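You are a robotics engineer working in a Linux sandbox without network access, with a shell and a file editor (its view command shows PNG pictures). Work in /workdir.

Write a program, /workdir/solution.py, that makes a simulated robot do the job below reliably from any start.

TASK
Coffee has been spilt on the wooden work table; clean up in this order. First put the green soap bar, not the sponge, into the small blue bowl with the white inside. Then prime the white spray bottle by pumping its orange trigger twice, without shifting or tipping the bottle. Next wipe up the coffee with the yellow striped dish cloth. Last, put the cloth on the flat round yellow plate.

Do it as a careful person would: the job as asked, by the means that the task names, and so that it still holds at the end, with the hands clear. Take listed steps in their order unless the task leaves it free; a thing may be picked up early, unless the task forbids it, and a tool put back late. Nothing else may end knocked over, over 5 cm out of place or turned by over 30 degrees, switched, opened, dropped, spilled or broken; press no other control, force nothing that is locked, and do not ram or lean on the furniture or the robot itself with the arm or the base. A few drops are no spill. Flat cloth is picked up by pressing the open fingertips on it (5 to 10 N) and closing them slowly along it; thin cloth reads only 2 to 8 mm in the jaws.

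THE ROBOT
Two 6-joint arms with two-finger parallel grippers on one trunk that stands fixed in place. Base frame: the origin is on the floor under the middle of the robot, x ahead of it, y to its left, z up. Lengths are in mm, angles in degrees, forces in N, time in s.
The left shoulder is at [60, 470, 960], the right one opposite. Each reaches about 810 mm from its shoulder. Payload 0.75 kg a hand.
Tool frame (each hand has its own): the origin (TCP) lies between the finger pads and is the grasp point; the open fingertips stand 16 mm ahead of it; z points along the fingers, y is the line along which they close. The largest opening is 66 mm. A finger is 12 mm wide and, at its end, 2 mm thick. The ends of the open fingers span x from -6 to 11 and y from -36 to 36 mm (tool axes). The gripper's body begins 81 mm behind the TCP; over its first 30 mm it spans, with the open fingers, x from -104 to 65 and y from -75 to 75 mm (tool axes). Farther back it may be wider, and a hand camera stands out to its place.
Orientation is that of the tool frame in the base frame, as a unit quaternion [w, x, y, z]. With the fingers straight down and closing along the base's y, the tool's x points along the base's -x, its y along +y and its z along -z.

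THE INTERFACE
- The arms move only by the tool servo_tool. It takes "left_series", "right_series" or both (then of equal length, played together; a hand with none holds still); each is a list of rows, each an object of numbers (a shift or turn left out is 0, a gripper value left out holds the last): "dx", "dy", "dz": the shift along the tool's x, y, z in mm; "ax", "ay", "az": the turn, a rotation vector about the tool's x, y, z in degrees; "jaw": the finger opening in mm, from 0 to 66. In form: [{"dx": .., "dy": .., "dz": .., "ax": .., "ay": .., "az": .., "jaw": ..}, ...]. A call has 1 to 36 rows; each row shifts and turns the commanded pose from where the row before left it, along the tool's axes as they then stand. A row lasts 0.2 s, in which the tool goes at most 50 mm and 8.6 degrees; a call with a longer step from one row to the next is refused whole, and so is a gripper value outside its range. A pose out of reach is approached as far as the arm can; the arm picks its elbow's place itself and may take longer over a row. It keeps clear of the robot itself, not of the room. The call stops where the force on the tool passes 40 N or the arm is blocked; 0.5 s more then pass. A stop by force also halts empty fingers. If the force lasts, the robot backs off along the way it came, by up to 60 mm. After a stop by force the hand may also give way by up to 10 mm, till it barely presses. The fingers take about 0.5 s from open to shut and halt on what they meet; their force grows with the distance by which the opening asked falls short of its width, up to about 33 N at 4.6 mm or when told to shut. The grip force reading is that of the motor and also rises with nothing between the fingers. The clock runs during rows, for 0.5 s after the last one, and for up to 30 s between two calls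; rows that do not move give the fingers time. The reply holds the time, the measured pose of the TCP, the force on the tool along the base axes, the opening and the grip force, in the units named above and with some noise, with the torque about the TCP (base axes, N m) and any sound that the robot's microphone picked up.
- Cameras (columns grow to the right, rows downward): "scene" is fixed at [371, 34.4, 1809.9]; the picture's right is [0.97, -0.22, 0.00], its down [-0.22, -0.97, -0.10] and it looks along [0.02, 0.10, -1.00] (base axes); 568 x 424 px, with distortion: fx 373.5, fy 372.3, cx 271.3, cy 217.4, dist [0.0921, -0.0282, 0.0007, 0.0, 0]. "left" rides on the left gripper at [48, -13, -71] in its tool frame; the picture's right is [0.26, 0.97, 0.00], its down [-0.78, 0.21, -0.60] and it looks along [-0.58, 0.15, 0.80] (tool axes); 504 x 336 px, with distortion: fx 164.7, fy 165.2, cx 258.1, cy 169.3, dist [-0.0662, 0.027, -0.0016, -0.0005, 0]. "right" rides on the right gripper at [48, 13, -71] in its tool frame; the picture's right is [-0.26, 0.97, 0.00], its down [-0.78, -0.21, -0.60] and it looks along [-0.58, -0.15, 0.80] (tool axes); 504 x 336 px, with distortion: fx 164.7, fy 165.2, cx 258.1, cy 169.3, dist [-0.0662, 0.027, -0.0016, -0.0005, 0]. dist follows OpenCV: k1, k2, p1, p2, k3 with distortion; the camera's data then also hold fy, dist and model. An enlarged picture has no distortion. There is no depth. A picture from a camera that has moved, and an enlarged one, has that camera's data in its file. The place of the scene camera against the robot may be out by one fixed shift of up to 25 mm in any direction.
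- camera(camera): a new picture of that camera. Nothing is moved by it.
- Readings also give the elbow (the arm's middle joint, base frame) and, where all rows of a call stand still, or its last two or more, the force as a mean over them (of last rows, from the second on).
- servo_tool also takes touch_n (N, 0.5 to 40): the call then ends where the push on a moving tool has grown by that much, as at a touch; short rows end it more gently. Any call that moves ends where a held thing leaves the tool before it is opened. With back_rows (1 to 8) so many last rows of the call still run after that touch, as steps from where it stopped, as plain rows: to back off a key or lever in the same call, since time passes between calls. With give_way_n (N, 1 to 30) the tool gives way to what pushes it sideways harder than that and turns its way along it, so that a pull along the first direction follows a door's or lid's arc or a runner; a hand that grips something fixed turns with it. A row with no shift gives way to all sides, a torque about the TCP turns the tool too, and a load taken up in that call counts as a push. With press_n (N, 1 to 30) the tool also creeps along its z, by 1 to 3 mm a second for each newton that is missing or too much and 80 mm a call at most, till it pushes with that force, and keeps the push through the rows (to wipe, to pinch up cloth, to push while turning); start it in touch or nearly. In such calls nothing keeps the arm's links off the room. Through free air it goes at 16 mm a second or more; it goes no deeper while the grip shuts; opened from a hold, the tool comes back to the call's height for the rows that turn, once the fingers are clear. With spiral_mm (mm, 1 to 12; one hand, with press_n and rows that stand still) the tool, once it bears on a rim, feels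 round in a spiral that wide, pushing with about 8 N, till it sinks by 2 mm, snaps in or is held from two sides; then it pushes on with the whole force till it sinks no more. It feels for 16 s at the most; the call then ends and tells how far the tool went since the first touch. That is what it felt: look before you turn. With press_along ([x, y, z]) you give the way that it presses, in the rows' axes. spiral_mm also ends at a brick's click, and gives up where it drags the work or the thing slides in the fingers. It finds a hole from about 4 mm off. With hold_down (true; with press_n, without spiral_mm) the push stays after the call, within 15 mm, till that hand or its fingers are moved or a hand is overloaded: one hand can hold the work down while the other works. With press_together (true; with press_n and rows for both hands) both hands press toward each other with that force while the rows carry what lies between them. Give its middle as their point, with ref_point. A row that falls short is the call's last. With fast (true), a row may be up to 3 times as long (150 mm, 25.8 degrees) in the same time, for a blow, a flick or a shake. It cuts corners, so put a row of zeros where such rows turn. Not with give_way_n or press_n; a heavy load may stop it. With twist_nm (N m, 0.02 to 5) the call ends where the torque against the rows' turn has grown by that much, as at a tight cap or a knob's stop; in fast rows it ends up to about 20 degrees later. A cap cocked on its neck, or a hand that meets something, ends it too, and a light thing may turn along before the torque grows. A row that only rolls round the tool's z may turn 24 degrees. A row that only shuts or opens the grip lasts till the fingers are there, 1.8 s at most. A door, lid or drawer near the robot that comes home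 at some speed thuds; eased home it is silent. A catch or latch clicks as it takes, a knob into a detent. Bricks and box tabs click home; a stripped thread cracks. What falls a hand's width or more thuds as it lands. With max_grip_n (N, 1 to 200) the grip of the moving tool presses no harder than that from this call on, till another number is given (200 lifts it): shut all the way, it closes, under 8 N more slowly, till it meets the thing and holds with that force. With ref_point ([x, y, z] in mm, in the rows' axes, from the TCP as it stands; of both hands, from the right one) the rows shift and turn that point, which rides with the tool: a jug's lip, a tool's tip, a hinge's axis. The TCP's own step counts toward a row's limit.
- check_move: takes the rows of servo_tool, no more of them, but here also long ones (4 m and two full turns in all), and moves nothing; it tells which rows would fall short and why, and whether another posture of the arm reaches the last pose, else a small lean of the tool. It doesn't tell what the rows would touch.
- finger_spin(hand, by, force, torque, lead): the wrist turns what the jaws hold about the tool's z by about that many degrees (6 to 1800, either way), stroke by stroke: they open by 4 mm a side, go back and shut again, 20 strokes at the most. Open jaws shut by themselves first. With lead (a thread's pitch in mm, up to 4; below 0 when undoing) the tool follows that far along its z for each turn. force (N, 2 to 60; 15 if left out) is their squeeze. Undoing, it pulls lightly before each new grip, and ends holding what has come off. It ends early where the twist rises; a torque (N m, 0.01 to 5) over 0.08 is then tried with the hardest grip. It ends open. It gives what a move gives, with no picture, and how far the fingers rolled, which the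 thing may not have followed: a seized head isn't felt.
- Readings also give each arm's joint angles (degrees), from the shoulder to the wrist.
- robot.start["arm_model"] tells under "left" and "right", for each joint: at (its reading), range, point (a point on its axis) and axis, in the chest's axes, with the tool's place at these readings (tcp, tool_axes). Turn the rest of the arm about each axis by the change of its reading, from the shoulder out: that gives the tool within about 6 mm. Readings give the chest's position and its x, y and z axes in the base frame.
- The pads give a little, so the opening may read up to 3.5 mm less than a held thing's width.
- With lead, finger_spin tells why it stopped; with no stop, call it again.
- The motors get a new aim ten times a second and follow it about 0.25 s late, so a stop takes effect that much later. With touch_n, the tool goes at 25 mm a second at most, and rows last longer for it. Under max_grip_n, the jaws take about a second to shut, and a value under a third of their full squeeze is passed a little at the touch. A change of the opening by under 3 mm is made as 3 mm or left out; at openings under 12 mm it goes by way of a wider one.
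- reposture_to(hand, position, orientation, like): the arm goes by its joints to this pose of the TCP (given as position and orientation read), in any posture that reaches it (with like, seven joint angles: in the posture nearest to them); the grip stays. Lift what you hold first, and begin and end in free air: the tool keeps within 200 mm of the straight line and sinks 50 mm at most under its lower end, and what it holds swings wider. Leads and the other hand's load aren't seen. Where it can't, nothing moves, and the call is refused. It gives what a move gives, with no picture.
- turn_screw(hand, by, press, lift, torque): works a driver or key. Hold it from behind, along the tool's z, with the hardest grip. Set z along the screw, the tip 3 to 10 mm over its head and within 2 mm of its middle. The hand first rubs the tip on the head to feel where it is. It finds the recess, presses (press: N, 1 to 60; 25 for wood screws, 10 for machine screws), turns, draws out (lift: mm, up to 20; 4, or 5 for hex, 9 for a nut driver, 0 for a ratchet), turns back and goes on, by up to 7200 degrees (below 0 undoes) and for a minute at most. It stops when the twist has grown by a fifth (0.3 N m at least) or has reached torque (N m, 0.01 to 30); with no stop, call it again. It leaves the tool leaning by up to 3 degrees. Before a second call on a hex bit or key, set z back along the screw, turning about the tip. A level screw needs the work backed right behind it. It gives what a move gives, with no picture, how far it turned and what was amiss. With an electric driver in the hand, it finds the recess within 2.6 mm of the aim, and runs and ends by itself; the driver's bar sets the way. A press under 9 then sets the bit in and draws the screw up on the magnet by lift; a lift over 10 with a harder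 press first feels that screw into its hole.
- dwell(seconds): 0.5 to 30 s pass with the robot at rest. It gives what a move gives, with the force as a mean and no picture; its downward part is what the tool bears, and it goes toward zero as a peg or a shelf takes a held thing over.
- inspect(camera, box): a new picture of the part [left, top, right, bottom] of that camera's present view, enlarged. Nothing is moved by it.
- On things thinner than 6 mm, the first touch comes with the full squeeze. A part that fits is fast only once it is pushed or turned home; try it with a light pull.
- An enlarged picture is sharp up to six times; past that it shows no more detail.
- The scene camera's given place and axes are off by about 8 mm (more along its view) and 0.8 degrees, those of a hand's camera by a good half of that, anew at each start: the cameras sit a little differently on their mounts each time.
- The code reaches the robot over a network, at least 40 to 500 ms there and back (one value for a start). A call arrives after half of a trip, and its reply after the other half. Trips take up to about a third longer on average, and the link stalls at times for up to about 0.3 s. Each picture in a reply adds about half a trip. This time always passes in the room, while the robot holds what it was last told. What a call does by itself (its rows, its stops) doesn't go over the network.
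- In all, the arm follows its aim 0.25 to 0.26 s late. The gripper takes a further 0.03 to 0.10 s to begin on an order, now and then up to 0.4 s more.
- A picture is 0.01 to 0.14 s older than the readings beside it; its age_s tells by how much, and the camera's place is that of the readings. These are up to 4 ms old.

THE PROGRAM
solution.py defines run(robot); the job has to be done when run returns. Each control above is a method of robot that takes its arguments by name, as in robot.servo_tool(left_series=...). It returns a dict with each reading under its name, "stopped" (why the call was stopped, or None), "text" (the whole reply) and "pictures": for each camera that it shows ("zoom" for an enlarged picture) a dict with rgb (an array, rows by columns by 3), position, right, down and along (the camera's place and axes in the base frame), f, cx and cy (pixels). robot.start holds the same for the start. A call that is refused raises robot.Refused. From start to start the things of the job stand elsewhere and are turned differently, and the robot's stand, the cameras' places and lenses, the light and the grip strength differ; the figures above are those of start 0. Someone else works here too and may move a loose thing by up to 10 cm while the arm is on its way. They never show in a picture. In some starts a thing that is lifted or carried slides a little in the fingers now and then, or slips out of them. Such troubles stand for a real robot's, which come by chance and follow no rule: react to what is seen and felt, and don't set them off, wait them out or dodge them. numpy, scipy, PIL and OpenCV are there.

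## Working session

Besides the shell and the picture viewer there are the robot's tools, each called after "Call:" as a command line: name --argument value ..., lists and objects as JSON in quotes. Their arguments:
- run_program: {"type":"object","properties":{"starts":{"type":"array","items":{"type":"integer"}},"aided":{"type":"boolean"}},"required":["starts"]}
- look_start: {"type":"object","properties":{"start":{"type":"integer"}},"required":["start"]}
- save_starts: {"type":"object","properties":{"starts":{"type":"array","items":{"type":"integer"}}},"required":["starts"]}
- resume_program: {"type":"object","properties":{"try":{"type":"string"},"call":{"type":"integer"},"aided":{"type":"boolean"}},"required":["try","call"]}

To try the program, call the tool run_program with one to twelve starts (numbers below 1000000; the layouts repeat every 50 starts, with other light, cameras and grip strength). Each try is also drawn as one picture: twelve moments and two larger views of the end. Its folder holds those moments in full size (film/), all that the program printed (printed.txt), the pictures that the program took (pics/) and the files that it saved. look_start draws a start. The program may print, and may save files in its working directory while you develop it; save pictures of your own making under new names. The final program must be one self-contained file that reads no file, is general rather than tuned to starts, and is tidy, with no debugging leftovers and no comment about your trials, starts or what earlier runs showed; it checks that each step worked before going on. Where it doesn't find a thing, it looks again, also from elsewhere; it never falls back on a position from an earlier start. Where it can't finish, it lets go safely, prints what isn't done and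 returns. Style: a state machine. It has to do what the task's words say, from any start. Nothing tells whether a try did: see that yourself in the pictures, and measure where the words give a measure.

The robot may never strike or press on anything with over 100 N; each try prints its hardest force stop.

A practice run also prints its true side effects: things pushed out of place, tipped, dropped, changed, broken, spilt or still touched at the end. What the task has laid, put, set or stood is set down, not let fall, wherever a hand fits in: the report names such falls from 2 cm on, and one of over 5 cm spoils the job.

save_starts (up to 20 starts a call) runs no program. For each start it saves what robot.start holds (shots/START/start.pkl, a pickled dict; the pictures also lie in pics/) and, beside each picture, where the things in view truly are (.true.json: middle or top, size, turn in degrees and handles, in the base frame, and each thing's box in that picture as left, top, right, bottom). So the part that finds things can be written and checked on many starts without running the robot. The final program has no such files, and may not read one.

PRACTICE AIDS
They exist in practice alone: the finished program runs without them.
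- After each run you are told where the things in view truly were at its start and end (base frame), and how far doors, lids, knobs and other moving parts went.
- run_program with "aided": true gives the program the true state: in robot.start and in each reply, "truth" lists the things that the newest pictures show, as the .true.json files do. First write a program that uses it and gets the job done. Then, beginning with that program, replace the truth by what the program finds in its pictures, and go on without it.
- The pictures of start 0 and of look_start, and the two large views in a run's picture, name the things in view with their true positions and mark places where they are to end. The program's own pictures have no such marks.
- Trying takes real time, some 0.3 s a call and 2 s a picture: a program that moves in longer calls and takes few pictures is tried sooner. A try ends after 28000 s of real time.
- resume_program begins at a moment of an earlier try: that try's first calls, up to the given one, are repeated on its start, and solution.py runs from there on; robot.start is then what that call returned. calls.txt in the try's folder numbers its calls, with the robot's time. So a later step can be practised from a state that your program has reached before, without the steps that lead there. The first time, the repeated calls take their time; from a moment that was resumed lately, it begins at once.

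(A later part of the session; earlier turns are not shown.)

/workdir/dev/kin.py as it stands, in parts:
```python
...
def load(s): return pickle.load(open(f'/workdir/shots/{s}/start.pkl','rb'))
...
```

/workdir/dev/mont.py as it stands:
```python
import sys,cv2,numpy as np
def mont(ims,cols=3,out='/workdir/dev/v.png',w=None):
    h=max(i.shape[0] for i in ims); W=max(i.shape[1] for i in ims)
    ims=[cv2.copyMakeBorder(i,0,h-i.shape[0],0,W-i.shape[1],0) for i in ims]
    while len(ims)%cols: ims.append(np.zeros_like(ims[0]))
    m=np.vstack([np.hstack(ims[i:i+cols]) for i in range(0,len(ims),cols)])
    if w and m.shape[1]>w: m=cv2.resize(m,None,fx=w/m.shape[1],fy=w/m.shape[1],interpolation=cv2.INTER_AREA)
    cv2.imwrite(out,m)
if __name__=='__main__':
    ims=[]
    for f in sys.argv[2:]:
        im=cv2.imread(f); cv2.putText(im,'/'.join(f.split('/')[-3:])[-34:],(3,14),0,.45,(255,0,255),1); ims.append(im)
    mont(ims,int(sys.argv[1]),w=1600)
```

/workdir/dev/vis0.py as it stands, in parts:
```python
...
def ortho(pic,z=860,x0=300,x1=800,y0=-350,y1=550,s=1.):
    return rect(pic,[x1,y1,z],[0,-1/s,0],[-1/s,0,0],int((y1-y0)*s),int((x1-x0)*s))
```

View /workdir/dev/v.png

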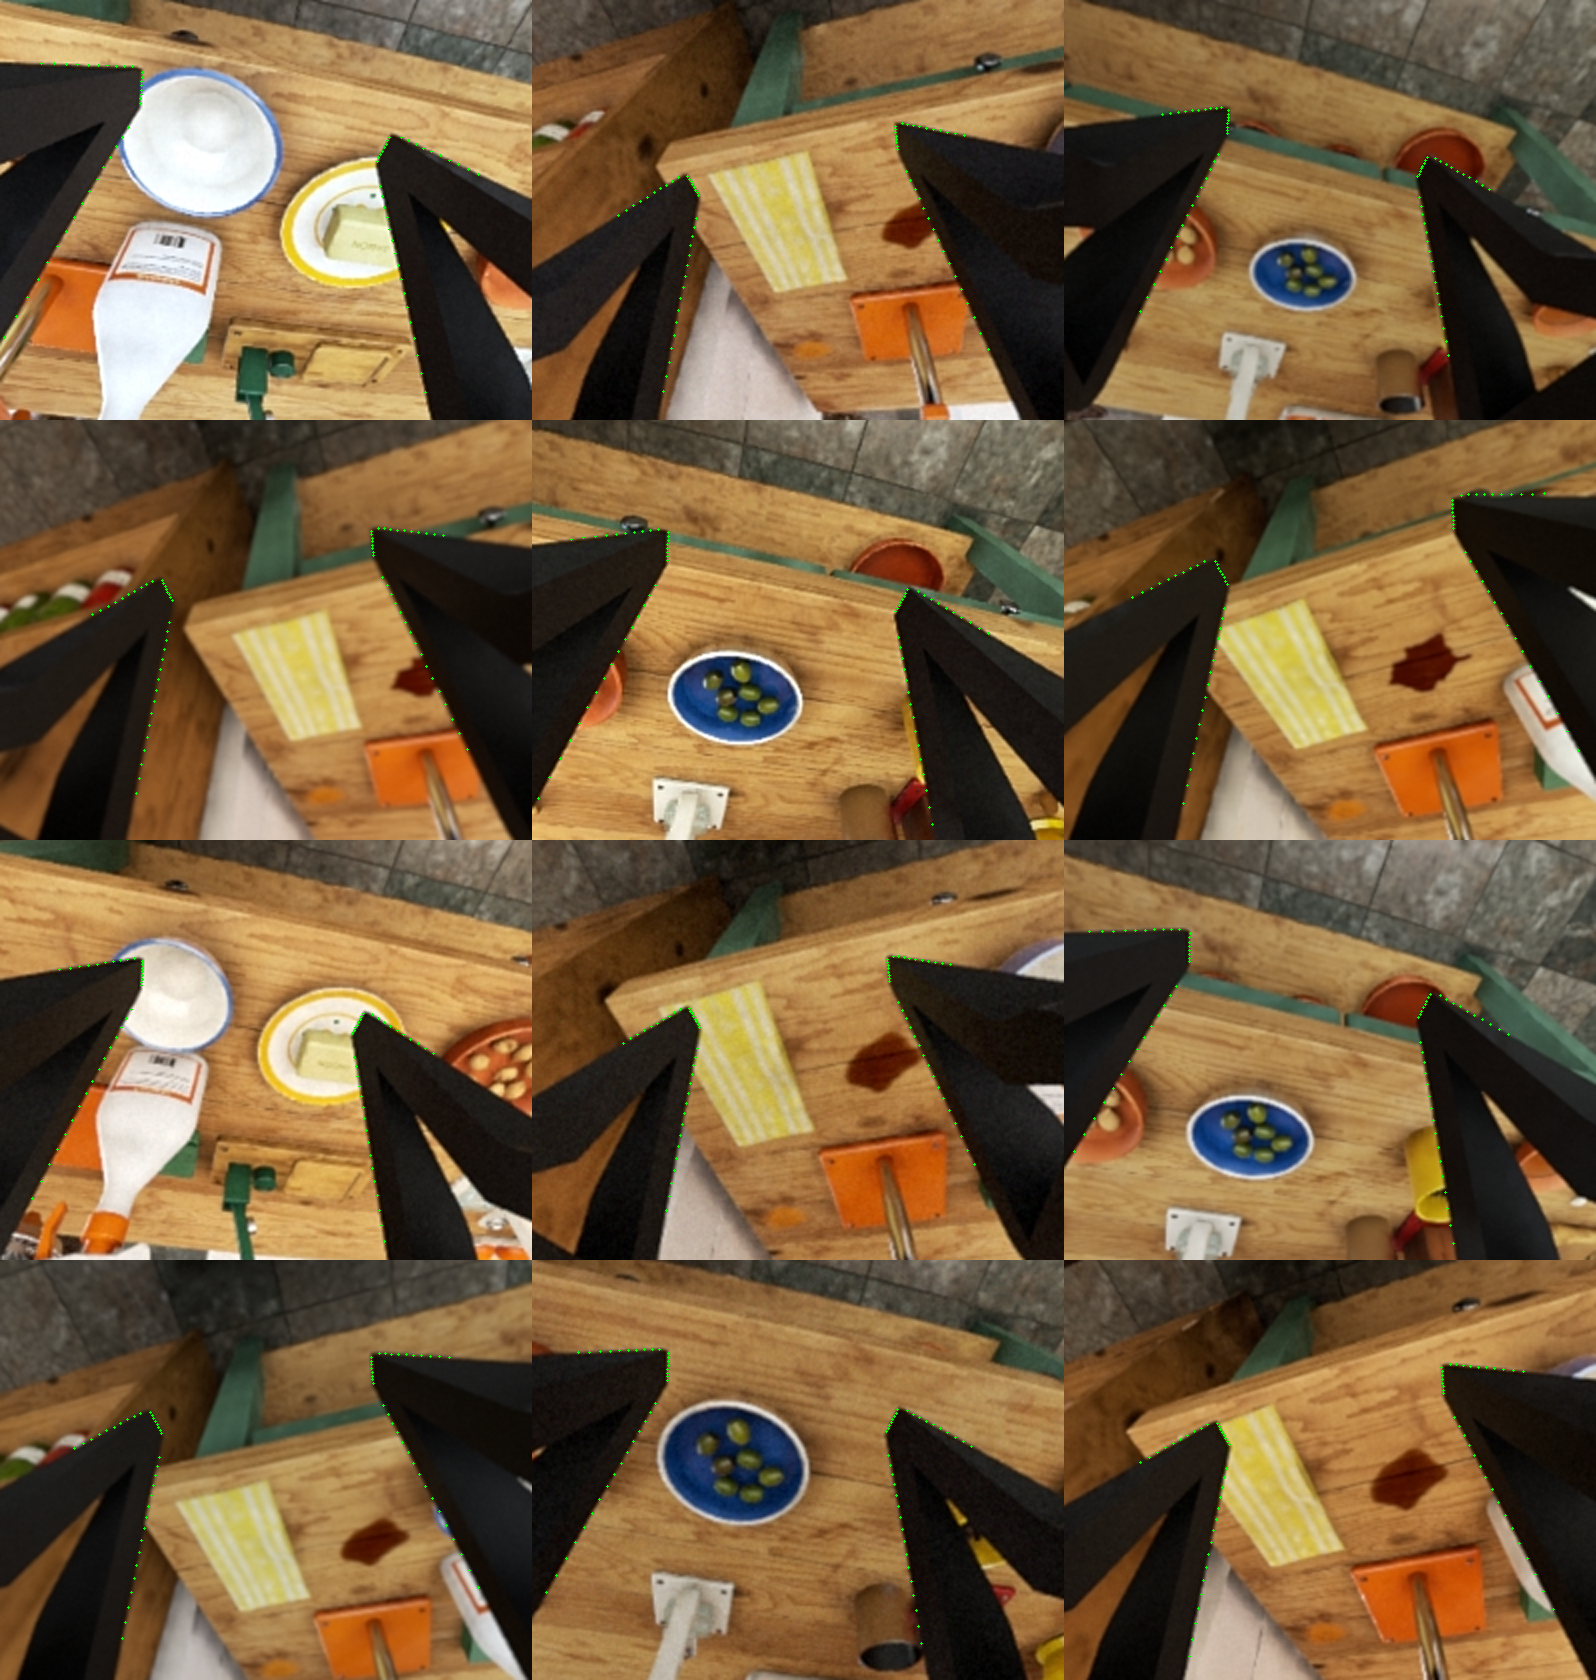

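```bash
cd /workdir; cat > dev/a6.py <<'E'
import sys,json; sys.path.insert(0,'/workdir/dev')
from vis0 import *; from mont import mont; from kin import load
def pic(f):
    p=json.load(open(f+'.json')); p={k:(np.array(v) if isinstance(v,list) else v) for k,v in p.items()}; p['rgb']=cv2.imread(f+'.png')[:,:,::-1].copy(); return p
if __name__=='__main__':
    ims=[ortho(pic(f),860,400,650,-240,80,1.6)[:,:,::-1].copy() for f in ['shots/2/pics/000_scene','runs/006_start2/pics/000_scene','runs/006_start2/pics/021_scene']]
    mont(ims,3)
E
python3 dev/a6.py
```

```text
(no output)
```

View /workdir/dev/v.png

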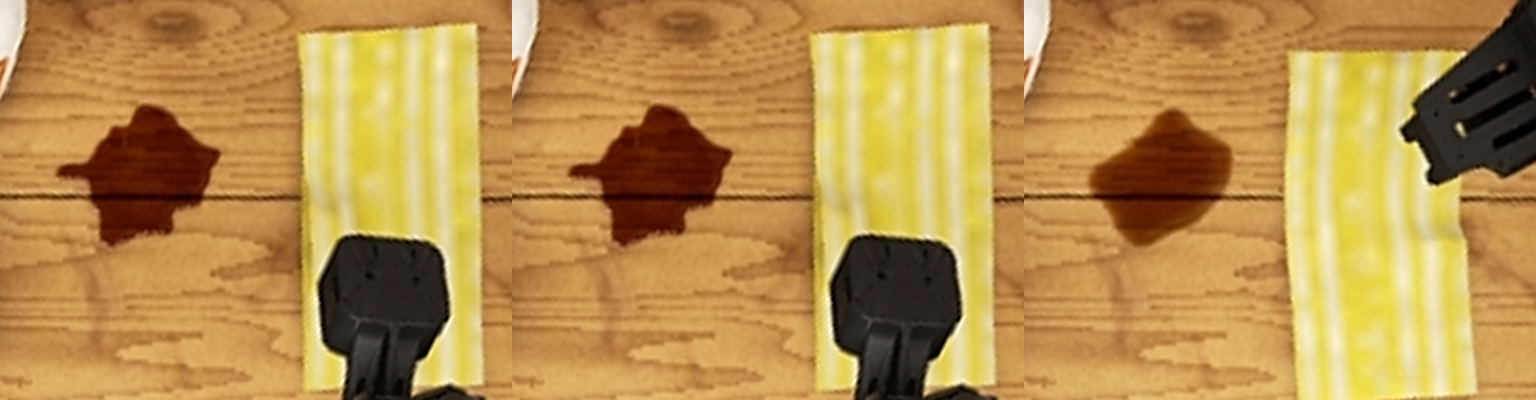

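```bash
cd /workdir; cat > dev/lib1.py <<'E'
import copy, pickle
import cv2
import numpy as np
from scipy.ndimage import map_coordinates
from scipy.optimize import least_squares
from scipy.spatial.transform import Rotation
np.set_printoptions(precision=1, suppress=True, linewidth=170)

TABLE = 860.0
UP = np.array([0.0, 0.0, 1.0])
SH = {'left': np.array([60., 470, 960]), 'right': np.array([60., -470, 960])}

def unit(v):
    v = np.asarray(v, float)
    return v / np.linalg.norm(v)
def turn(axis, degrees):
    return Rotation.from_rotvec(unit(axis) * np.radians(degrees)).as_matrix()
def rotvec(R):
    return np.degrees(Rotation.from_matrix(R).as_rotvec())
def frame(z, y):
    z = unit(z); y = unit(np.asarray(y, float) - z * np.dot(y, z))
    return np.column_stack([np.cross(y, z), y, z])
DOWN = frame([0, 0, -1], [0, 1, 0])
def lean(name, p, tilt, roll=0):
    d = np.array(p, float) - SH[name]; d[2] = 0; d = unit(d); t = np.radians(tilt)
    return frame(d * np.sin(t) + [0, 0, -np.cos(t)], np.cross(UP, d)) @ turn(UP, roll)

class View:
    def __init__(self, picture):
        self.rgb = picture['rgb']
        self.origin = np.array(picture['position'], float)
        self.axes = np.column_stack([picture['right'], picture['down'], picture['along']]).astype(float)
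        self.K = np.array([[picture['f'], 0, picture['cx']], [0, picture.get('fy', picture['f']), picture['cy']], [0, 0, 1.0]])
        self.dist = np.array(picture.get('dist', np.zeros(5)), float)
    def placed(self, origin, axes):
        other = copy.copy(self); other.origin, other.axes = origin, axes
        return other
    def nudged(self, x):
        return self.placed(self.origin + x[:3], Rotation.from_rotvec(np.radians(x[3:])).as_matrix() @ self.axes)
    def project(self, points):
        c = (np.asarray(points, float) - self.origin) @ self.axes
        depth = np.maximum(c[..., 2], 1e-3)
        x, y = np.clip(c[..., 0] / depth, -9, 9), np.clip(c[..., 1] / depth, -9, 9)
        k1, k2, p1, p2, k3 = self.dist
        r2 = np.minimum(x * x + y * y, 4.0)
        gain = 1 + r2 * (k1 + r2 * (k2 + r2 * k3))
        u = x * gain + 2 * p1 * x * y + p2 * (r2 + 2 * x * x)
        v = y * gain + 2 * p2 * x * y + p1 * (r2 + 2 * y * y)
        return np.stack([self.K[0, 0] * u + self.K[0, 2], self.K[1, 1] * v + self.K[1, 2]], -1)
    def on_level(self, pixels, z):
        flat = cv2.undistortPoints(np.asarray(pixels, float).reshape(-1, 1, 2), self.K, self.dist)[:, 0]
        rays = np.c_[flat, np.ones(len(flat))] @ self.axes.T
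        return self.origin + rays * ((z - self.origin[2]) / rays[:, 2])[:, None]
    def top(self, z, centre, half, res=1.0):
        return Patch(self, z, centre, half, res)

class Patch:
    def __init__(self, view, z, centre, half, res):
        half = np.broadcast_to(half, 2)
        self.corner, self.z, self.res = np.asarray(centre[:2], float) + half, z, res
        rows, cols = (2 * half / res).astype(int)
        self.points = self.place(np.stack(np.meshgrid(np.arange(cols), np.arange(rows)), -1))
        pixels = view.project(self.points).astype(np.float32)
        self.rgb = cv2.remap(view.rgb, pixels[..., 0], pixels[..., 1], cv2.INTER_LINEAR)
    def place(self, pixels):
        pixels = np.asarray(pixels, float)
        xy = self.corner - pixels[..., ::-1] * self.res
        return np.concatenate([xy, np.full(xy.shape[:-1] + (1,), self.z)], -1)

def sample(field, pixels):
    return map_coordinates(field, [pixels[..., 1], pixels[..., 0]], order=1, mode='nearest')

def finger_outline():
    corners = np.array([[14.8, 44.8, -10], [9.6, 33, 16.4], [-0.75, 33, 16.4], [-21.5, 38.3, -45]])
    points, ahead, sides = [], [], []
    for side in (1, -1):
        c = corners * [1, side, 1]
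        for a, b, n in zip(c, c[1:], (10, 8, 16)):
            p = a + (b - a) * np.linspace(0.12, 0.88, n)[:, None]
            points.append(p); ahead.append(p + 0.01 * (b - a)); sides.append(np.full(n, side))
    return np.concatenate(points), np.concatenate(ahead), np.concatenate(sides)

def fit_mount(view):
    points, ahead, sides = finger_outline()
    light = view.rgb.max(2).astype(np.float32)
    def normals(v):
        t = v.project(ahead) - v.project(points)
        return np.c_[-t[:, 1], t[:, 0]] * (sides / np.linalg.norm(t, axis=1))[:, None]
    steps = np.arange(-15, 15.1, 1.5)
    grid = np.stack(np.meshgrid(steps, steps, steps), -1).reshape(-1, 3)
    field = cv2.GaussianBlur(np.clip(light, 40, 110), (0, 0), 1.5)
    uv, n = view.project(points - grid[:, None]), normals(view)
    x = np.r_[grid[(sample(field, uv + 3 * n) - sample(field, uv - 3 * n)).mean(1).argmax()], 0, 0, 0]
    field = cv2.GaussianBlur(light, (0, 0), 0.7)
    for reach in (5, 3, 2.5):
        uv, n = view.nudged(x).project(points), normals(view.nudged(x))
        t = np.arange(-reach, reach + 0.01, 0.25)
        profile = sample(field, uv[:, None] + n[:, None] * t[:, None])
        slope = np.gradient(cv2.GaussianBlur(profile, (7, 1), 1.5), axis=1)
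        edge = uv + n * t[slope.argmax(1)][:, None]
        weight = np.clip(slope.max(1) / 5, 0, 1) * (profile[:, 0] < 90)
        miss = lambda x: ((view.nudged(x).project(points) - edge) * n).sum(1)
        x = least_squares(lambda x: np.r_[miss(x) * weight / 0.4, x[:3] / 5, x[3:] / 0.3], x, loss='soft_l1').x
    return x, np.mean((np.abs(miss(x)) < 1) & (weight > 0.3))

class TableMap:
    def __init__(self, view):
        self.sift = cv2.SIFT_create(contrastThreshold=0.02)
        self.points, self.marks = self.features(view, [600, 100], [300, 500])
    def features(self, view, centre, half):
        patch = view.top(TABLE, centre, half)
        grey = cv2.cvtColor(patch.rgb, cv2.COLOR_RGB2GRAY).astype(np.float32)
        lit = cv2.erode((grey > 35).astype(np.uint8), np.ones((5, 5), np.uint8))
        level = np.log(grey + 10)
        mean = cv2.GaussianBlur(level * lit, (0, 0), 10) / (cv2.GaussianBlur(lit.astype(np.float32), (0, 0), 10) + 1e-3)
        keys, marks = self.sift.detectAndCompute(np.clip(128 + (level - mean) * lit * 500, 0, 255).astype(np.uint8), lit)
        return patch.place(np.reshape([k.pt for k in keys], (-1, 2))), marks
    def locate(self, view):
        x = np.zeros(6)
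        for gate in (80, 12):
            guess = view.nudged(x)
            points, marks = self.features(guess, view.origin[:2] + view.axes[:2, 2] * 150, 300)
            if len(points) < 30: return None
            near = (np.linalg.norm(points[:, None, :2] - self.points[None, :, :2], axis=2) < gate).astype(np.uint8)
            pairs = [(m[0].queryIdx, m[0].trainIdx) for m in cv2.BFMatcher().knnMatch(marks, self.marks, 2, near)
                     if len(m) == 1 or (len(m) == 2 and m[0].distance < 0.85 * m[1].distance)]
            if len(pairs) < 30: return None
            seen, known = points[[a for a, _ in pairs]], self.points[[b for _, b in pairs]]
            _, good = cv2.findHomography(seen[:, :2], known[:, :2], cv2.RANSAC, 2.0, maxIters=5000)
            good = good.ravel() > 0
            if good.sum() < 25: return None
            pixels = guess.project(seen[good])
            x = least_squares(lambda x: (view.nudged(x).on_level(pixels, TABLE) - known[good])[:, :2].ravel(), x, loss='cauchy', f_scale=0.7).x
        self.count = good.sum()
        return view.nudged(x)

LOG = []
def keep(r, cam, tag, **kw):
    LOG.append(dict(tag=tag, cam=cam, pic=r['pictures'].get('zoom') or r['pictures'][cam], truth=r.get('truth'), **kw))
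    pickle.dump(LOG, open('log.pkl', 'wb'))
    return View(LOG[-1]['pic'])
def scene(robot, tag='', at=None, half=80):
    if at is None: return keep(robot.camera(camera='scene'), 'scene', tag)
    u, v = SCENE[0].project(at)
    return keep(robot.inspect(camera='scene', box=[int(max(0, u - half)), int(max(0, v - half * .75)), int(min(567, u + half)), int(min(423, v + half * .75))]), 'scene', tag)
SCENE = []
def truth(r, name):
    for t in r.get('truth') or []:
        if t['name'] == name: return t

class Arm:
    def __init__(s, robot, name, r=None):
        s.robot, s.name = robot, name
        s.take(r or robot.start); s.cp, s.cR = s.p.copy(), s.R.copy()
        g = 1 if name == 'left' else -1
        s.mount = (np.array([48.1, -12.8 * g, -70.6]), np.array([[.2562 * g, .9666, 0], [-.7758, .2056 * g, -.5965], [-.5766, .1528 * g, .8026]]).T)
        s.dp, s.dR = np.zeros(3), np.eye(3)
    def take(s, r):
        s.r = r; q = r[s.name + '_orientation']
        s.p = np.array(r[s.name + '_position']); s.R = Rotation.from_quat(list(q[1:]) + [q[0]]).as_matrix()
        s.F = np.array(r.get(s.name + '_mean force', r[s.name + '_wrist_force'])); s.q = np.array(r[s.name + '_joint angles'])
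        s.jaw = r[s.name + '_opening']; s.grip = r[s.name + '_finger_force']
    @property
    def P(s): return s.p + s.dp
    @property
    def T(s): return s.R @ s.dR
    def look(s, tag=''):
        v = keep(s.robot.camera(camera=s.name), s.name, tag, p=s.p, R=s.R, dp=s.dp, dR=s.dR, mount=s.mount)
        return v.placed(s.P + s.T @ s.mount[0], s.T @ s.mount[1])
    def calibrate(s):
        v = s.look('cal').placed(*s.mount); x, q = fit_mount(v); v = v.nudged(x); s.mount = (v.origin, v.axes)
        print('mount', s.name, x, q)
    def fix(s, table, tag=''):
        v = table.locate(s.look(tag))
        if v is None: print('no fix', tag); return None
        T = v.axes @ s.mount[1].T
        s.dp, s.dR = v.origin - T @ s.mount[0] - s.p, s.R.T @ T
        print('   fix', tag, table.count, 'dp', s.dp, 'dR', rotvec(s.dR), 'P', s.P, 'tips dz %.1f' % (s.T[2, 1] * 66))
        LOG[-1].update(origin=v.origin, axes=v.axes)
        return v
    def rows(s, p, R, step=30, turn=7, n=None):
        rv = rotvec(s.cR.T @ R)
        n = n or max(1, int(np.ceil(max(np.linalg.norm(p - s.cp) / step, np.linalg.norm(rv) / turn))))
        out = []; Rc = s.cR
        for i in range(n):
            out.append(dict(zip(('dx', 'dy', 'dz', 'ax', 'ay', 'az'), map(float, np.r_[Rc.T @ (p - s.cp), rv] / n))))
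            Rc = Rc @ Rotation.from_rotvec(np.radians(rv) / n).as_matrix()
        s.cp, s.cR = np.array(p, float), R
        return out
    def send(s, rows, tag='', **kw):
        for i in range(0, len(rows), 36):
            r = s.robot.servo_tool(**{s.name + '_series': rows[i:i + 36]}, **kw); s.take(r)
            if r['stopped']: break
        s.log(tag)
        return r
    def log(s, tag=''):
        r = s.r
        extra = [k + '=' + str(r[k]) for k in r if k not in ('text', 'truth', 'pictures', 'stopped', 't', 'arm_model') and not k.startswith(('left_', 'right_', 'chest')) and 'joints allow' not in k]
        print(f"{r['t']:6.1f} {s.name[0]} {tag} P={s.P} e={s.p - s.cp} rot={rotvec(s.R @ s.cR.T)} F={s.F} q={s.q.round(0)[[0,1,3,4,5,6]]} jaw={s.jaw} g={s.grip}", r['stopped'] or '', *extra)
    def go(s, P, T=None, step=30, turn=7, n=None, still=0, tag='', jaw=None, **kw):
        rows = s.rows(np.array(P, float) - s.dp, s.cR if T is None else T @ s.dR.T, step, turn, n) + [{'dx': 0.0}] * still
        if jaw is not None: rows[0] = dict(rows[0], jaw=jaw)
        return s.send(rows, tag, **kw)
    def by(s, d, **kw):
        return s.go(s.cp + s.dp + d, **kw)
    def trim(s, P, T, tag='trim', **kw):
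        return s.send(s.rows(s.cp + P - s.P, T @ s.T.T @ s.cR, **kw) + [{'dx': 0.0}], tag)
def park(robot):
    L, A = Arm(robot, 'left'), Arm(robot, 'right')
    L.go([260, 520, 1120], DOWN); A.go([260, -400, 1120], DOWN)
    v = scene(robot, 'map'); SCENE[:] = [v]
    return L, A, TableMap(v)
E
cat > dev/e3.py <<'E'
def run(robot):
    L, A, M = park(robot)
    c = np.array(truth(robot.start, 'dish cloth')['centre'])
    R = lean('right', c, 0)
    A.go(c + [0, 0, 120], R, tag='above', still=1)
    A.calibrate(); A.fix(M, 'above')
    c = c + A.dp * [1, 1, 0]
    A.go(c + [0, 0, 50], R, tag='above', still=1); A.fix(M)
    A.trim(c + [0, 0, 30], R); A.fix(M)
    A.trim(c + [0, 0, 25], R); A.fix(M)
    for i in range(7):
        A.by([0, 0, -3], still=2, tag='down')
    A.fix(M, 'pressed')
    r = A.send([{'jaw': float(j)} for j in np.linspace(62, 0, 16)] + [{'dx': 0.}] * 3, 'close')
    A.look('closed')
    A.by([0, 0, 40], step=10, still=2); A.look('lift')
    A.by([0, 0, 80], step=20, still=2); A.look('lift')
    scene(robot, 'lifted', c); print(truth(LOG[-1], 'dish cloth'))
E
cat dev/lib1.py dev/e3.py > solution.py
```

```text
(no output)
```

Call:
run_program --starts '[2]' --aided true

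```text
start 2: the program ran to its end; ended at 36 s after 27 calls; force stops 1, the hardest at 41 N; side effects: dish cloth was laid on the spill, not wiped over it; picture: runs/007_start2/film.png
truly, at the start (base frame, mm): olive oil soap bar middle [520.0, 320.0, 884.0], turned -90.0 degrees; grater bowl top [429.0, 152.0, 867.0], turned 0.0 degrees; spray bottle trigger middle [590.0, 81.0, 1085.0], turned to -0.0 degrees (shut 0.0, open 20.0); dish cloth middle [510.0, -167.0, 862.0], its own corners [[398.0, -117.0, 861.0], [399.0, -118.0, 863.0], [614.0, -113.0, 863.0], [616.0, -111.0, 861.0]], 54% lying open; side plate middle [520.0, 320.0, 869.0], turned -90.0 degrees; green olive middle [473.0, 750.0, 876.0], turned 32.0 degrees; green olive middle [493.0, 723.0, 876.0], turned -25.0 degrees; green olive middle [501.0, 763.0, 876.0], turned 83.0 degrees; green olive middle [514.0, 739.0, 876.0], turned -47.0 degrees; olive dish middle [510.0, 750.0, 875.0], turned 90.0 degrees; green olive middle [517.0, 786.0, 876.0], turned -61.0 degrees; small blue bowl middle [429.0, 152.0, 891.0], turned 0.0 degrees; green olive middle [540.0, 743.0, 876.0], turned 70.0 degrees; green olive middle [542.0, 770.0, 876.0], turned 102.0 degrees; almond middle [490.0, 593.0, 875.0], turned -145.0 degrees; almond middle [472.0, 562.0, 875.0], turned -21.0 degrees
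truly, at the end (base frame, mm): olive oil soap bar middle [520.0, 320.0, 884.0], turned -90.0 degrees; grater bowl top [429.0, 152.0, 867.0], turned 0.0 degrees; spray bottle trigger middle [590.0, 81.0, 1085.0], turned to -0.0 degrees (shut 0.0, open 20.0); dish cloth middle [548.0, -248.0, 860.0], its own corners [[442.0, -189.0, 861.0], [444.0, -190.0, 863.0], [655.0, -204.0, 863.0], [658.0, -202.0, 861.0]], 51% lying open; side plate middle [520.0, 320.0, 869.0], turned -90.0 degrees; spray bottle middle [590.0, 117.0, 995.0], turned 90.0 degrees; almond middle [465.0, 533.0, 875.0], turned 95.0 degrees; almond middle [472.0, 562.0, 875.0], turned -21.0 degrees; almond middle [497.0, 516.0, 875.0], turned 64.0 degrees; almond middle [490.0, 593.0, 875.0], turned -145.0 degrees; almond middle [509.0, 559.0, 875.0], turned -54.0 degrees; small blue bowl middle [429.0, 152.0, 891.0], turned 0.0 degrees; almond dish middle [510.0, 550.0, 877.0], turned 90.0 degrees; almond middle [530.0, 518.0, 875.0], turned 74.0 degrees; almond middle [529.0, 593.0, 875.0], turned -180.0 degrees; almond middle [542.0, 566.0, 875.0], turned 12.0 degrees
truly, parts that move: spray bottle trigger turns from 0 (shut) to 20 (open) degrees: -0 at the start, -0 to -0 on the way, -0 at the end; work table right drawer slides from 0 (shut) to 340 (open) mm: 0 at the start, 0 to 0 on the way, 0 at the end
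] tips dz 0.5
  17.0 r trim P=[ 526.5 -158.6  889.3] e=[-42.1 119.9 -30.2] rot=[ 0.5  3.6 11. ] F=[23.6 17.   0.4] q=[34. 45. 54. -2. 81. -5.] jaw=66.0 g=0.1  stops so far=1, the hardest at 41 N
   fix  163 dp [9.5 5.7 3.6] dR [-2.3 -0.8  5.7] P [ 526.1 -158.8  889.1] tips dz 0.3
  19.2 r down P=[ 526.1 -159.1  887.7] e=[-42.1 119.6 -28.6] rot=[ 0.7  3.4 11. ] F=[22.8 16.6 -0.3] q=[34. 44. 55. -2. 81. -5.] jaw=66.0 g=0.0  stops so far=1, the hardest at 41 N
  20.4 r down P=[ 525.2 -159.9  883.8] e=[-43.  118.8 -29.5] rot=[ 0.5  3.5 11. ] F=[23.2 16.8 -0.8] q=[34. 44. 56. -2. 80. -5.] jaw=66.0 g=0.1  stops so far=1, the hardest at 41 N
  21.5 r down P=[ 525.  -160.4  880.8] e=[-43.2 118.3 -29.5] rot=[ 0.7  3.4 11. ] F=[22.5 16.1 -0.5] q=[34. 44. 56. -2. 79. -5.] jaw=66.0 g=0.1  stops so far=1, the hardest at 41 N
  22.7 r down P=[ 525.4 -160.4  879.7] e=[-42.8 118.3 -27.6] rot=[ 0.6  3.3 11. ] F=[19.5 14.2 -0.4] q=[34. 44. 57. -2. 79. -5.] jaw=66.0 g=0.1  stops so far=1, the hardest at 41 N
  23.8 r down P=[ 525.2 -160.6  879. ] e=[-43.  118.1 -25.3] rot=[ 0.8  3.1 11.1] F=[21.4 15.2  1.7] q=[34. 44. 57. -2. 78. -5.] jaw=65.9 g=0.0  stops so far=1, the hardest at 41 N
  25.0 r down P=[ 525.4 -160.5  879.1] e=[-42.8 118.2 -22.2] rot=[ 0.8  3.  11.1] F=[ 7.7  5.5 -0.1] q=[34. 44. 57. -2. 78. -5.] jaw=66.0 g=0.0  stops so far=1, the hardest at 41 N
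  26.1 r down P=[ 526.1 -160.2  878.9] e=[-42.1 118.5 -19.4] rot=[ 0.8  2.7 11. ] F=[16.5 12.3  4.6] q=[34. 44. 57. -2. 78. -5.] jaw=65.9 g=0.1  stops so far=1, the hardest at 41 N
   fix pressed 137 dp [8.2 4.5 5.5] dR [-2.5 -0.3  6. ] P [ 524.8 -161.4  880.8] tips dz 0.5
  31.9 r close P=[ 525.3 -161.9  881.3] e=[-41.6 118.  -18.9] rot=[ 0.9  2.6 10.9] F=[-0.2  0.3 -0.9] q=[34. 44. 57. -2. 78. -5.] jaw=0.0 g=25.8  stops so far=1, the hardest at 41 N
  33.8 r  P=[ 524.7 -163.4  909.1] e=[-42.2 116.5 -31.1] rot=[ 0.4  3.7 10.9] F=[10.2  7.8 -4.7] q=[34. 44. 53. -2. 84. -5.] jaw=0.0 g=25.7  stops so far=1, the hardest at 41 N
  35.6 r  P=[ 527.5 -162.5 1008.6] e=[-39.4 117.4 -11.6] rot=[ 1.5  1.7 10.8] F=[-21.8 -14.4  -8.5] q=[ 34.  44.  33.  -2. 101.  -6.] jaw=0.0 g=25.8  stops so far=1, the hardest at 41 N
{'name': 'dish cloth', 'centre': [548.0, -248.0, 860.0], 'corners': [[658.0, -202.0, 861.0], [442.0, -189.0, 861.0], [435.0, -297.0, 855.0], [655.0, -302.0, 840.0]], 'top_z': 869.0, 'own_corners': [[442.0, -189.0, 861.0], [444.0, -190.0, 863.0], [655.0, -204.0, 863.0], [658.0, -202.0, 861.0]], 'lies_open': 0.51}
```

```bash
cd /workdir/runs/007_start2; head -14 printed.txt; python3 /workdir/dev/mont.py 4 $(ls pics/*.png | grep -v 000_)
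```

```text
   2.3 l  P=[ 262.9  519.4 1117.8] e=[ 2.9 -0.6 -2.2] rot=[0.5 0.  0. ] F=[10.6  3.2  6.9] q=[-13. -27. 105.  -0. 102. -13.] jaw=66.0 g=0.0 
   5.3 r  P=[ 258.4 -338.1 1110.3] e=[-1.6 61.9 -9.7] rot=[ 1.6  1.7 13.2] F=[-6.5 -3.2 -5.9] q=[ 32. -22. 102.   2. 100.  19.] jaw=66.0 g=0.1 stopped in row 12 (right hand): the force on the tool passed its limit at 41 N (the readings are from after the stop); the commanded pose is now the measured one stops so far=1, the hardest at 41 N stopped in row 12 (right hand)=the force on the tool passed its limit at 41 N (the readings are from after the stop); the commanded pose is now the measured one
   9.0 r above P=[453.  -64.9 975.1] e=[-57.  102.1  -6.9] rot=[ 1.1  1.6 10.5] F=[-6.  -7.  -0.3] q=[ 45.  57.  14.   2. 110.   2.] jaw=66.0 g=0.0  right hand out of reach, approached as far as the arm can=row 13 (row 13: the arm is stretched; short by 9.0 mm and 1.0 degrees) stops so far=1, the hardest at 41 N
mount right [-7.7 -3.1  2.8  0.1  0.3 -0. ] 1.0
   fix above 447 dp [10.6  8.9  7.6] dR [-2.3 -0.8  4.6] P [463.6 -56.  982.7] tips dz 4.8
  12.0 r above P=[459.2 -54.1 885.4] e=[-61.4 104.  -26.6] rot=[-0.1  3.1 10.4] F=[ 9.2  8.3 -3.8] q=[46. 52. 41. -0. 90. -3.] jaw=66.0 g=0.1  stops so far=1, the hardest at 41 N
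   fix  220 dp [9.  8.1 4. ] dR [-2.4 -0.8  5.5] P [457.6 -54.9 881.8] tips dz 2.3
  14.9 r trim P=[ 534.  -141.6  886.1] e=[-48.  120.5 -32.5] rot=[ 0.   3.9 10.8] F=[ 1.6  0.9 -5.7] q=[35. 51. 43. -2. 87. -5.] jaw=66.0 g=0.0  stops so far=1, the hardest at 41 N
   fix  184 dp [9.9 5.9 3.8] dR [-2.3 -0.7  5.5] P [ 534.9 -143.8  885.9] tips dz 0.5
  17.0 r trim P=[ 526.5 -158.6  889.3] e=[-42.1 119.9 -30.2] rot=[ 0.5  3.6 11. ] F=[23.6 17.   0.4] q=[34. 45. 54. -2. 81. -5.] jaw=66.0 g=0.1  stops so far=1, the hardest at 41 N
   fix  163 dp [9.5 5.7 3.6] dR [-2.3 -0.8  5.7] P [ 526.1 -158.8  889.1] tips dz 0.3
  19.2 r down P=[ 526.1 -159.1  887.7] e=[-42.1 119.6 -28.6] rot=[ 0.7  3.4 11. ] F=[22.8 16.6 -0.3] q=[34. 44. 55. -2. 81. -5.] jaw=66.0 g=0.0  stops so far=1, the hardest at 41 N
  20.4 r down P=[ 525.2 -159.9  883.8] e=[-43.  118.8 -29.5] rot=[ 0.5  3.5 11. ] F=[23.2 16.8 -0.8] q=[34. 44. 56. -2. 80. -5.] jaw=66.0 g=0.1  stops so far=1, the hardest at 41 N
  21.5 r down P=[ 525.  -160.4  880.8] e=[-43.2 118.3 -29.5] rot=[ 0.7  3.4 11. ] F=[22.5 16.1 -0.5] q=[34. 44. 56. -2. 79. -5.] jaw=66.0 g=0.1  stops so far=1, the hardest at 41 N
```

View /workdir/dev/v.png

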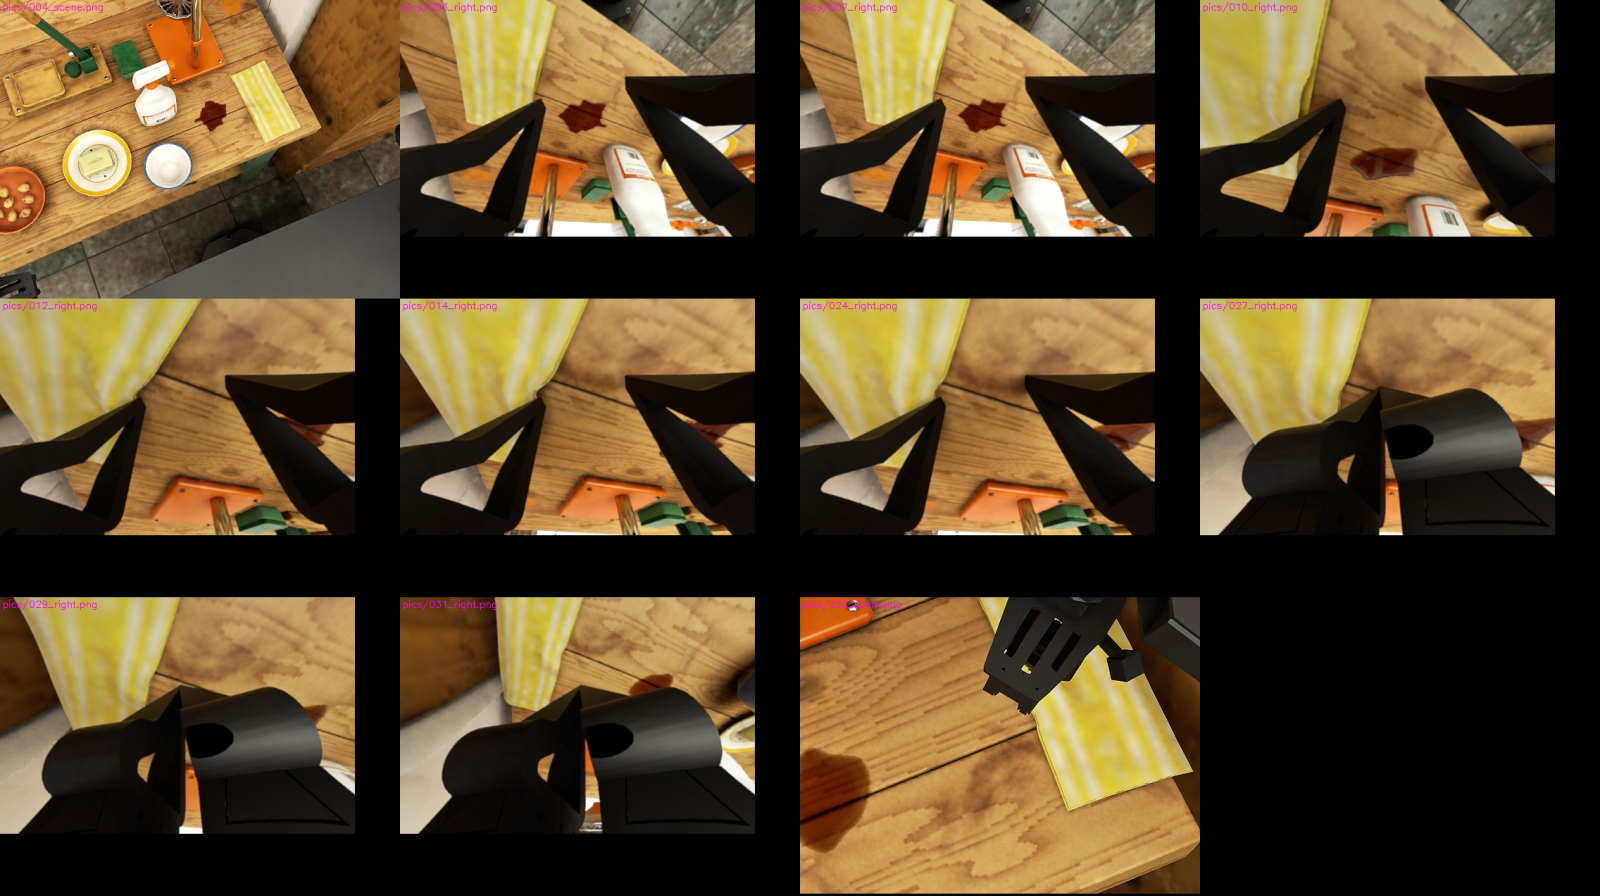

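```bash
cd /workdir; cat > dev/e4.py <<'E'
def run(robot):
    A = Arm(robot, 'right'); L = Arm(robot, 'left')
    A.go([300, -100, 1150], DOWN, still=1)
    A.calibrate()
    T = frame([0.3, -0.3, -1], [1, 1, 0])
    A.go([330, -130, 1150], T, still=1); A.look('a')
    L.go([330, 330, 1150], DOWN)
    L.calibrate()
    for P, z, y in (([380, 200, 1200], [0.3, -1, -0.9], [1, .3, 0]), ([420, 150, 1250], [0.5, -1, -0.3], [1, .5, 0]), ([300, 150, 1300], [0.3, -1, -0.5], [1, .3, 0])):
        L.go(P, frame(z, y), still=1); L.look('b')
    scene(robot)
E
cat dev/lib1.py dev/e4.py > solution.py; python3 dev/mont.py 3 shots/{1,9,6,12,23,19}/pics/000_scene.png shots/{9,32,12}/pics/000_right.png
```

```text
(no output)
```

View /workdir/dev/v.png

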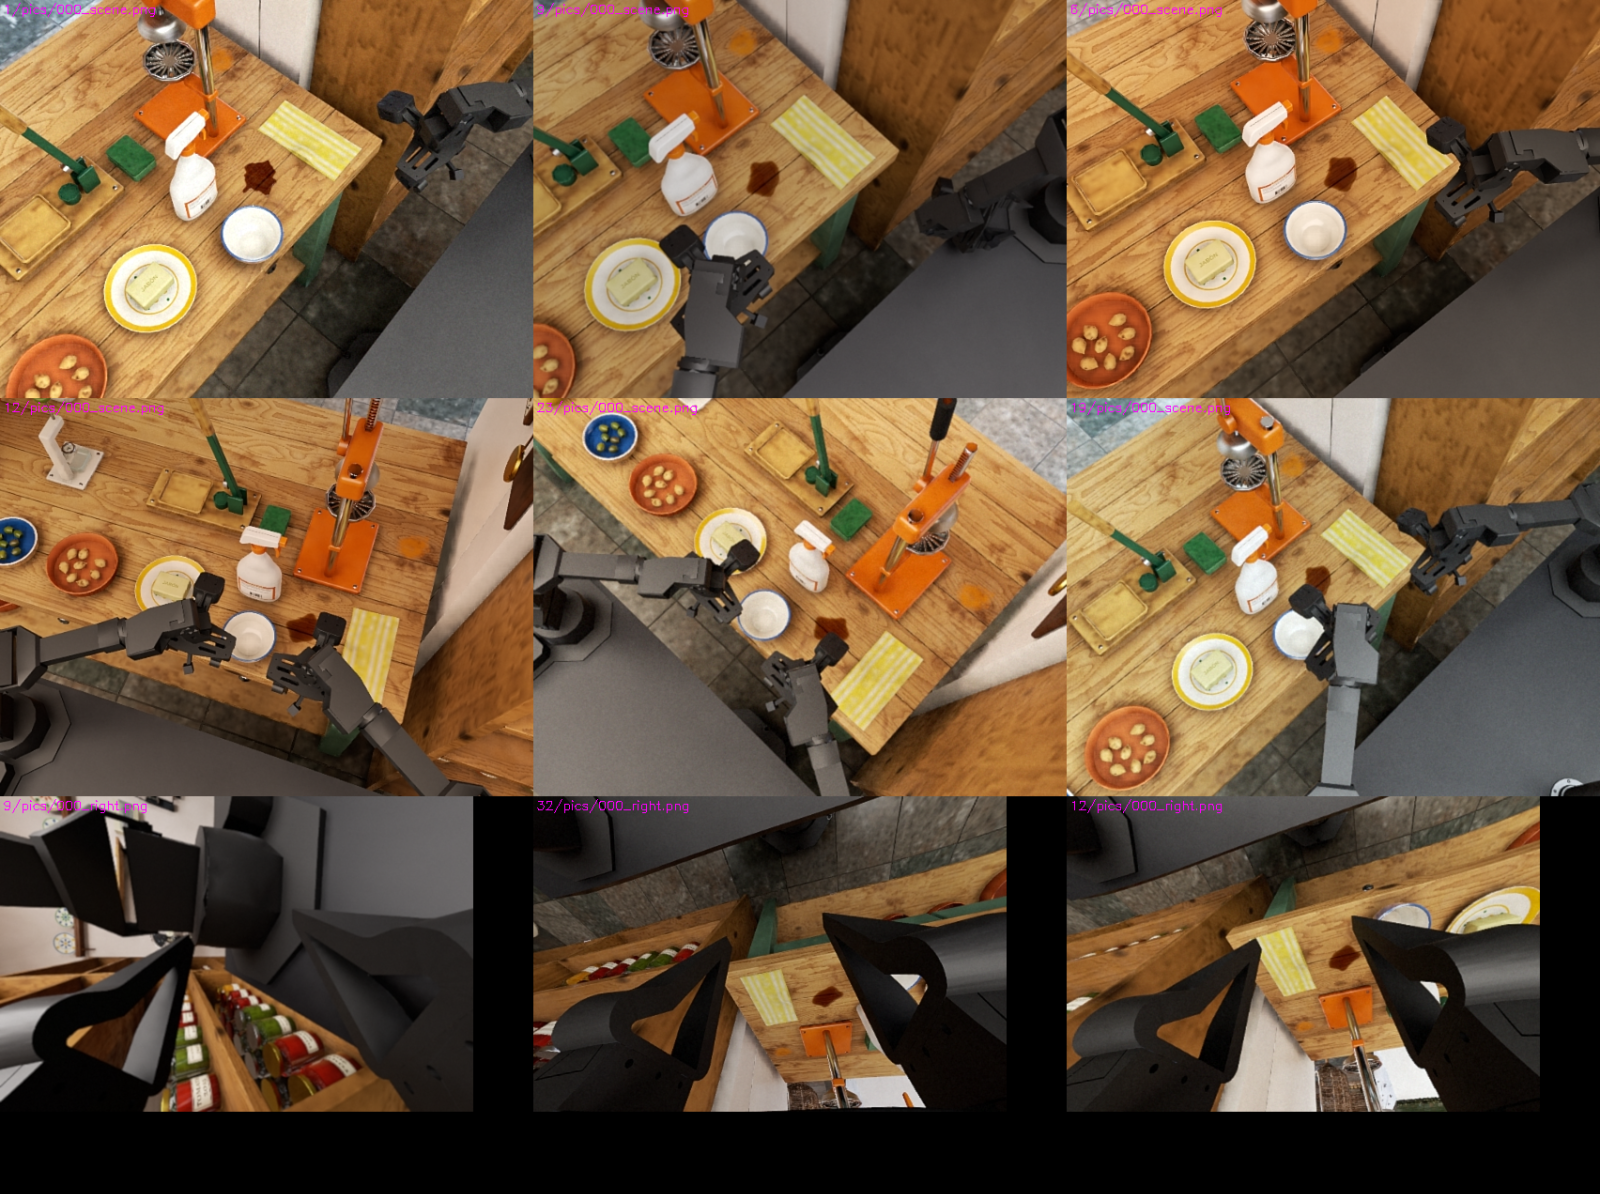

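Call:
run_program --starts '[0]'

```text
start 0: the program ran to its end; ended at 17 s after 13 calls; force stops 0; side effects: none; picture: runs/008_start0/film.png
truly, at the start (base frame, mm): olive oil soap bar middle [520.0, 370.0, 884.0], turned -90.0 degrees; grater bowl top [436.0, 196.0, 867.0], turned 9.0 degrees; spray bottle trigger middle [590.0, 131.0, 1085.0], turned to -0.0 degrees (shut 0.0, open 20.0); dish cloth middle [510.0, -117.0, 862.0], its own corners [[398.0, -67.0, 861.0], [399.0, -68.0, 863.0], [614.0, -63.0, 863.0], [616.0, -61.0, 861.0]], 54% lying open; side plate middle [520.0, 370.0, 869.0], turned -90.0 degrees; small blue bowl middle [436.0, 196.0, 891.0], turned 9.0 degrees; spray bottle middle [590.0, 167.0, 995.0], turned 90.0 degrees; almond middle [497.0, 566.0, 875.0], turned 64.0 degrees; almond middle [465.0, 583.0, 875.0], turned 95.0 degrees; work table right drawer middle [590.0, 145.0, 731.0], slid to 0.0 (shut 0.0, open 340.0); almond middle [530.0, 568.0, 875.0], turned 74.0 degrees; almond middle [472.0, 612.0, 875.0], turned -21.0 degrees
truly, at the end (base frame, mm): olive oil soap bar middle [520.0, 370.0, 884.0], turned -90.0 degrees; grater bowl top [436.0, 196.0, 867.0], turned 9.0 degrees; spray bottle trigger middle [590.0, 131.0, 1085.0], turned to -0.0 degrees (shut 0.0, open 20.0); dish cloth middle [510.0, -117.0, 862.0], its own corners [[398.0, -67.0, 861.0], [399.0, -68.0, 863.0], [614.0, -63.0, 863.0], [616.0, -61.0, 861.0]], 54% lying open; side plate middle [520.0, 370.0, 869.0], turned -90.0 degrees; small blue bowl middle [436.0, 196.0, 891.0], turned 9.0 degrees; spray bottle middle [590.0, 167.0, 995.0], turned 90.0 degrees; clock pendulum middle [715.0, -220.0, 1356.0], turned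 to 0.0 degrees (shut -14.0, open 14.0)
truly, parts that move: spray bottle trigger turns from 0 (shut) to 20 (open) degrees: -0 at the start, -0 to -0 on the way, -0 at the end; work table right drawer slides from 0 (shut) to 340 (open) mm: 0 at the start, 0 to 0 on the way, 0 at the end; citrus press lever turns from 0 (shut) to 100 (open) degrees: -0 at the start, -0 to -0 on the way, -0 at the end; almond cracker lever turns from -75 (shut) to 3 (open) degrees: -75 at the start, -75 to -75 on the way, -75 at the end; clock pendulum turns from -14 (shut) to 14 (open) degrees: 0 at the start, 0 to 0 on the way, 0 at the end; citrus press ram slides from 0 (shut) to 75 (open) mm: -0 at the start, -0 to -0 on the way, -0 at the end
   1.7 r  P=[ 302.6  -95.1 1139.9] e=[  2.6   4.9 -10.1] rot=[-1.1  0.9  0.1] F=[ 0.2  0.7 -7.7] q=[ 57.  26.  38.   0. 118.  57.] jaw=66.1 g=0.0 
mount right [ 5.7  3.6 -2.   0.  -0.   0.3] 1.0
   4.8 r  P=[ 329.1 -131.1 1152.2] e=[-0.9 -1.1  2.2] rot=[ 0.5 -0.   0.5] F=[ -7.3 -14.4 -12.4] q=[ 61.  23.  42. -25. 118.  95.] jaw=66.1 g=0.1 
   7.1 l  P=[ 329.8  327.8 1140.8] e=[-0.2 -2.2 -9.2] rot=[0.6 1.3 0.2] F=[ 1.  -0.6 -8.2] q=[ 28.  -8.  83.   0. 106.  28.] jaw=66.1 g=0.0 
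mount left [-10.2   3.3   5.8  -0.   -0.1  -0.1] 1.0
  11.2 l  P=[ 375.6  202.3 1201. ] e=[-4.4  2.3  1. ] rot=[0.2 0.  0. ] F=[-7.9  3.6 -4.9] q=[ 24. -10.  87.  37.  70. -52.] jaw=66.1 g=0.0 
  13.5 l  P=[ 416.9  153.1 1256.6] e=[-3.1  3.1  6.6] rot=[-0.1 -0.6 -0.2] F=[2.6 0.2 8.7] q=[ 28. -10.  92.  57.  42. -60.] jaw=66.1 g=0.1 
  16.0 l  P=[ 304.6  147.4 1287.9] e=[  4.6  -2.6 -12.1] rot=[1.1 1.1 0.4] F=[ 1.7  0.  -9.1] q=[ 38. -17.  85.  36.  60. -37.] jaw=66.1 g=0.1
```

```bash
cd /workdir/runs/008_start0; ls pics/*.png; python3 - <<'E'
import sys; sys.path.insert(0,'/workdir/dev')
from mont import mont
import cv2,glob
fs=sorted(glob.glob('pics/*_left.png'))[2:]+sorted(glob.glob('pics/*_right.png'))[2:]
mont([cv2.resize(cv2.imread(f)[::-1,::-1],None,fx=1.55,fy=1.55,interpolation=cv2.INTER_CUBIC) for f in fs],2)
E
```

```text
pics/000_left.png
pics/000_right.png
pics/000_scene.png
pics/002_right.png
pics/004_right.png
pics/007_left.png
pics/010_left.png
pics/012_left.png
pics/014_left.png
pics/016_scene.png
```

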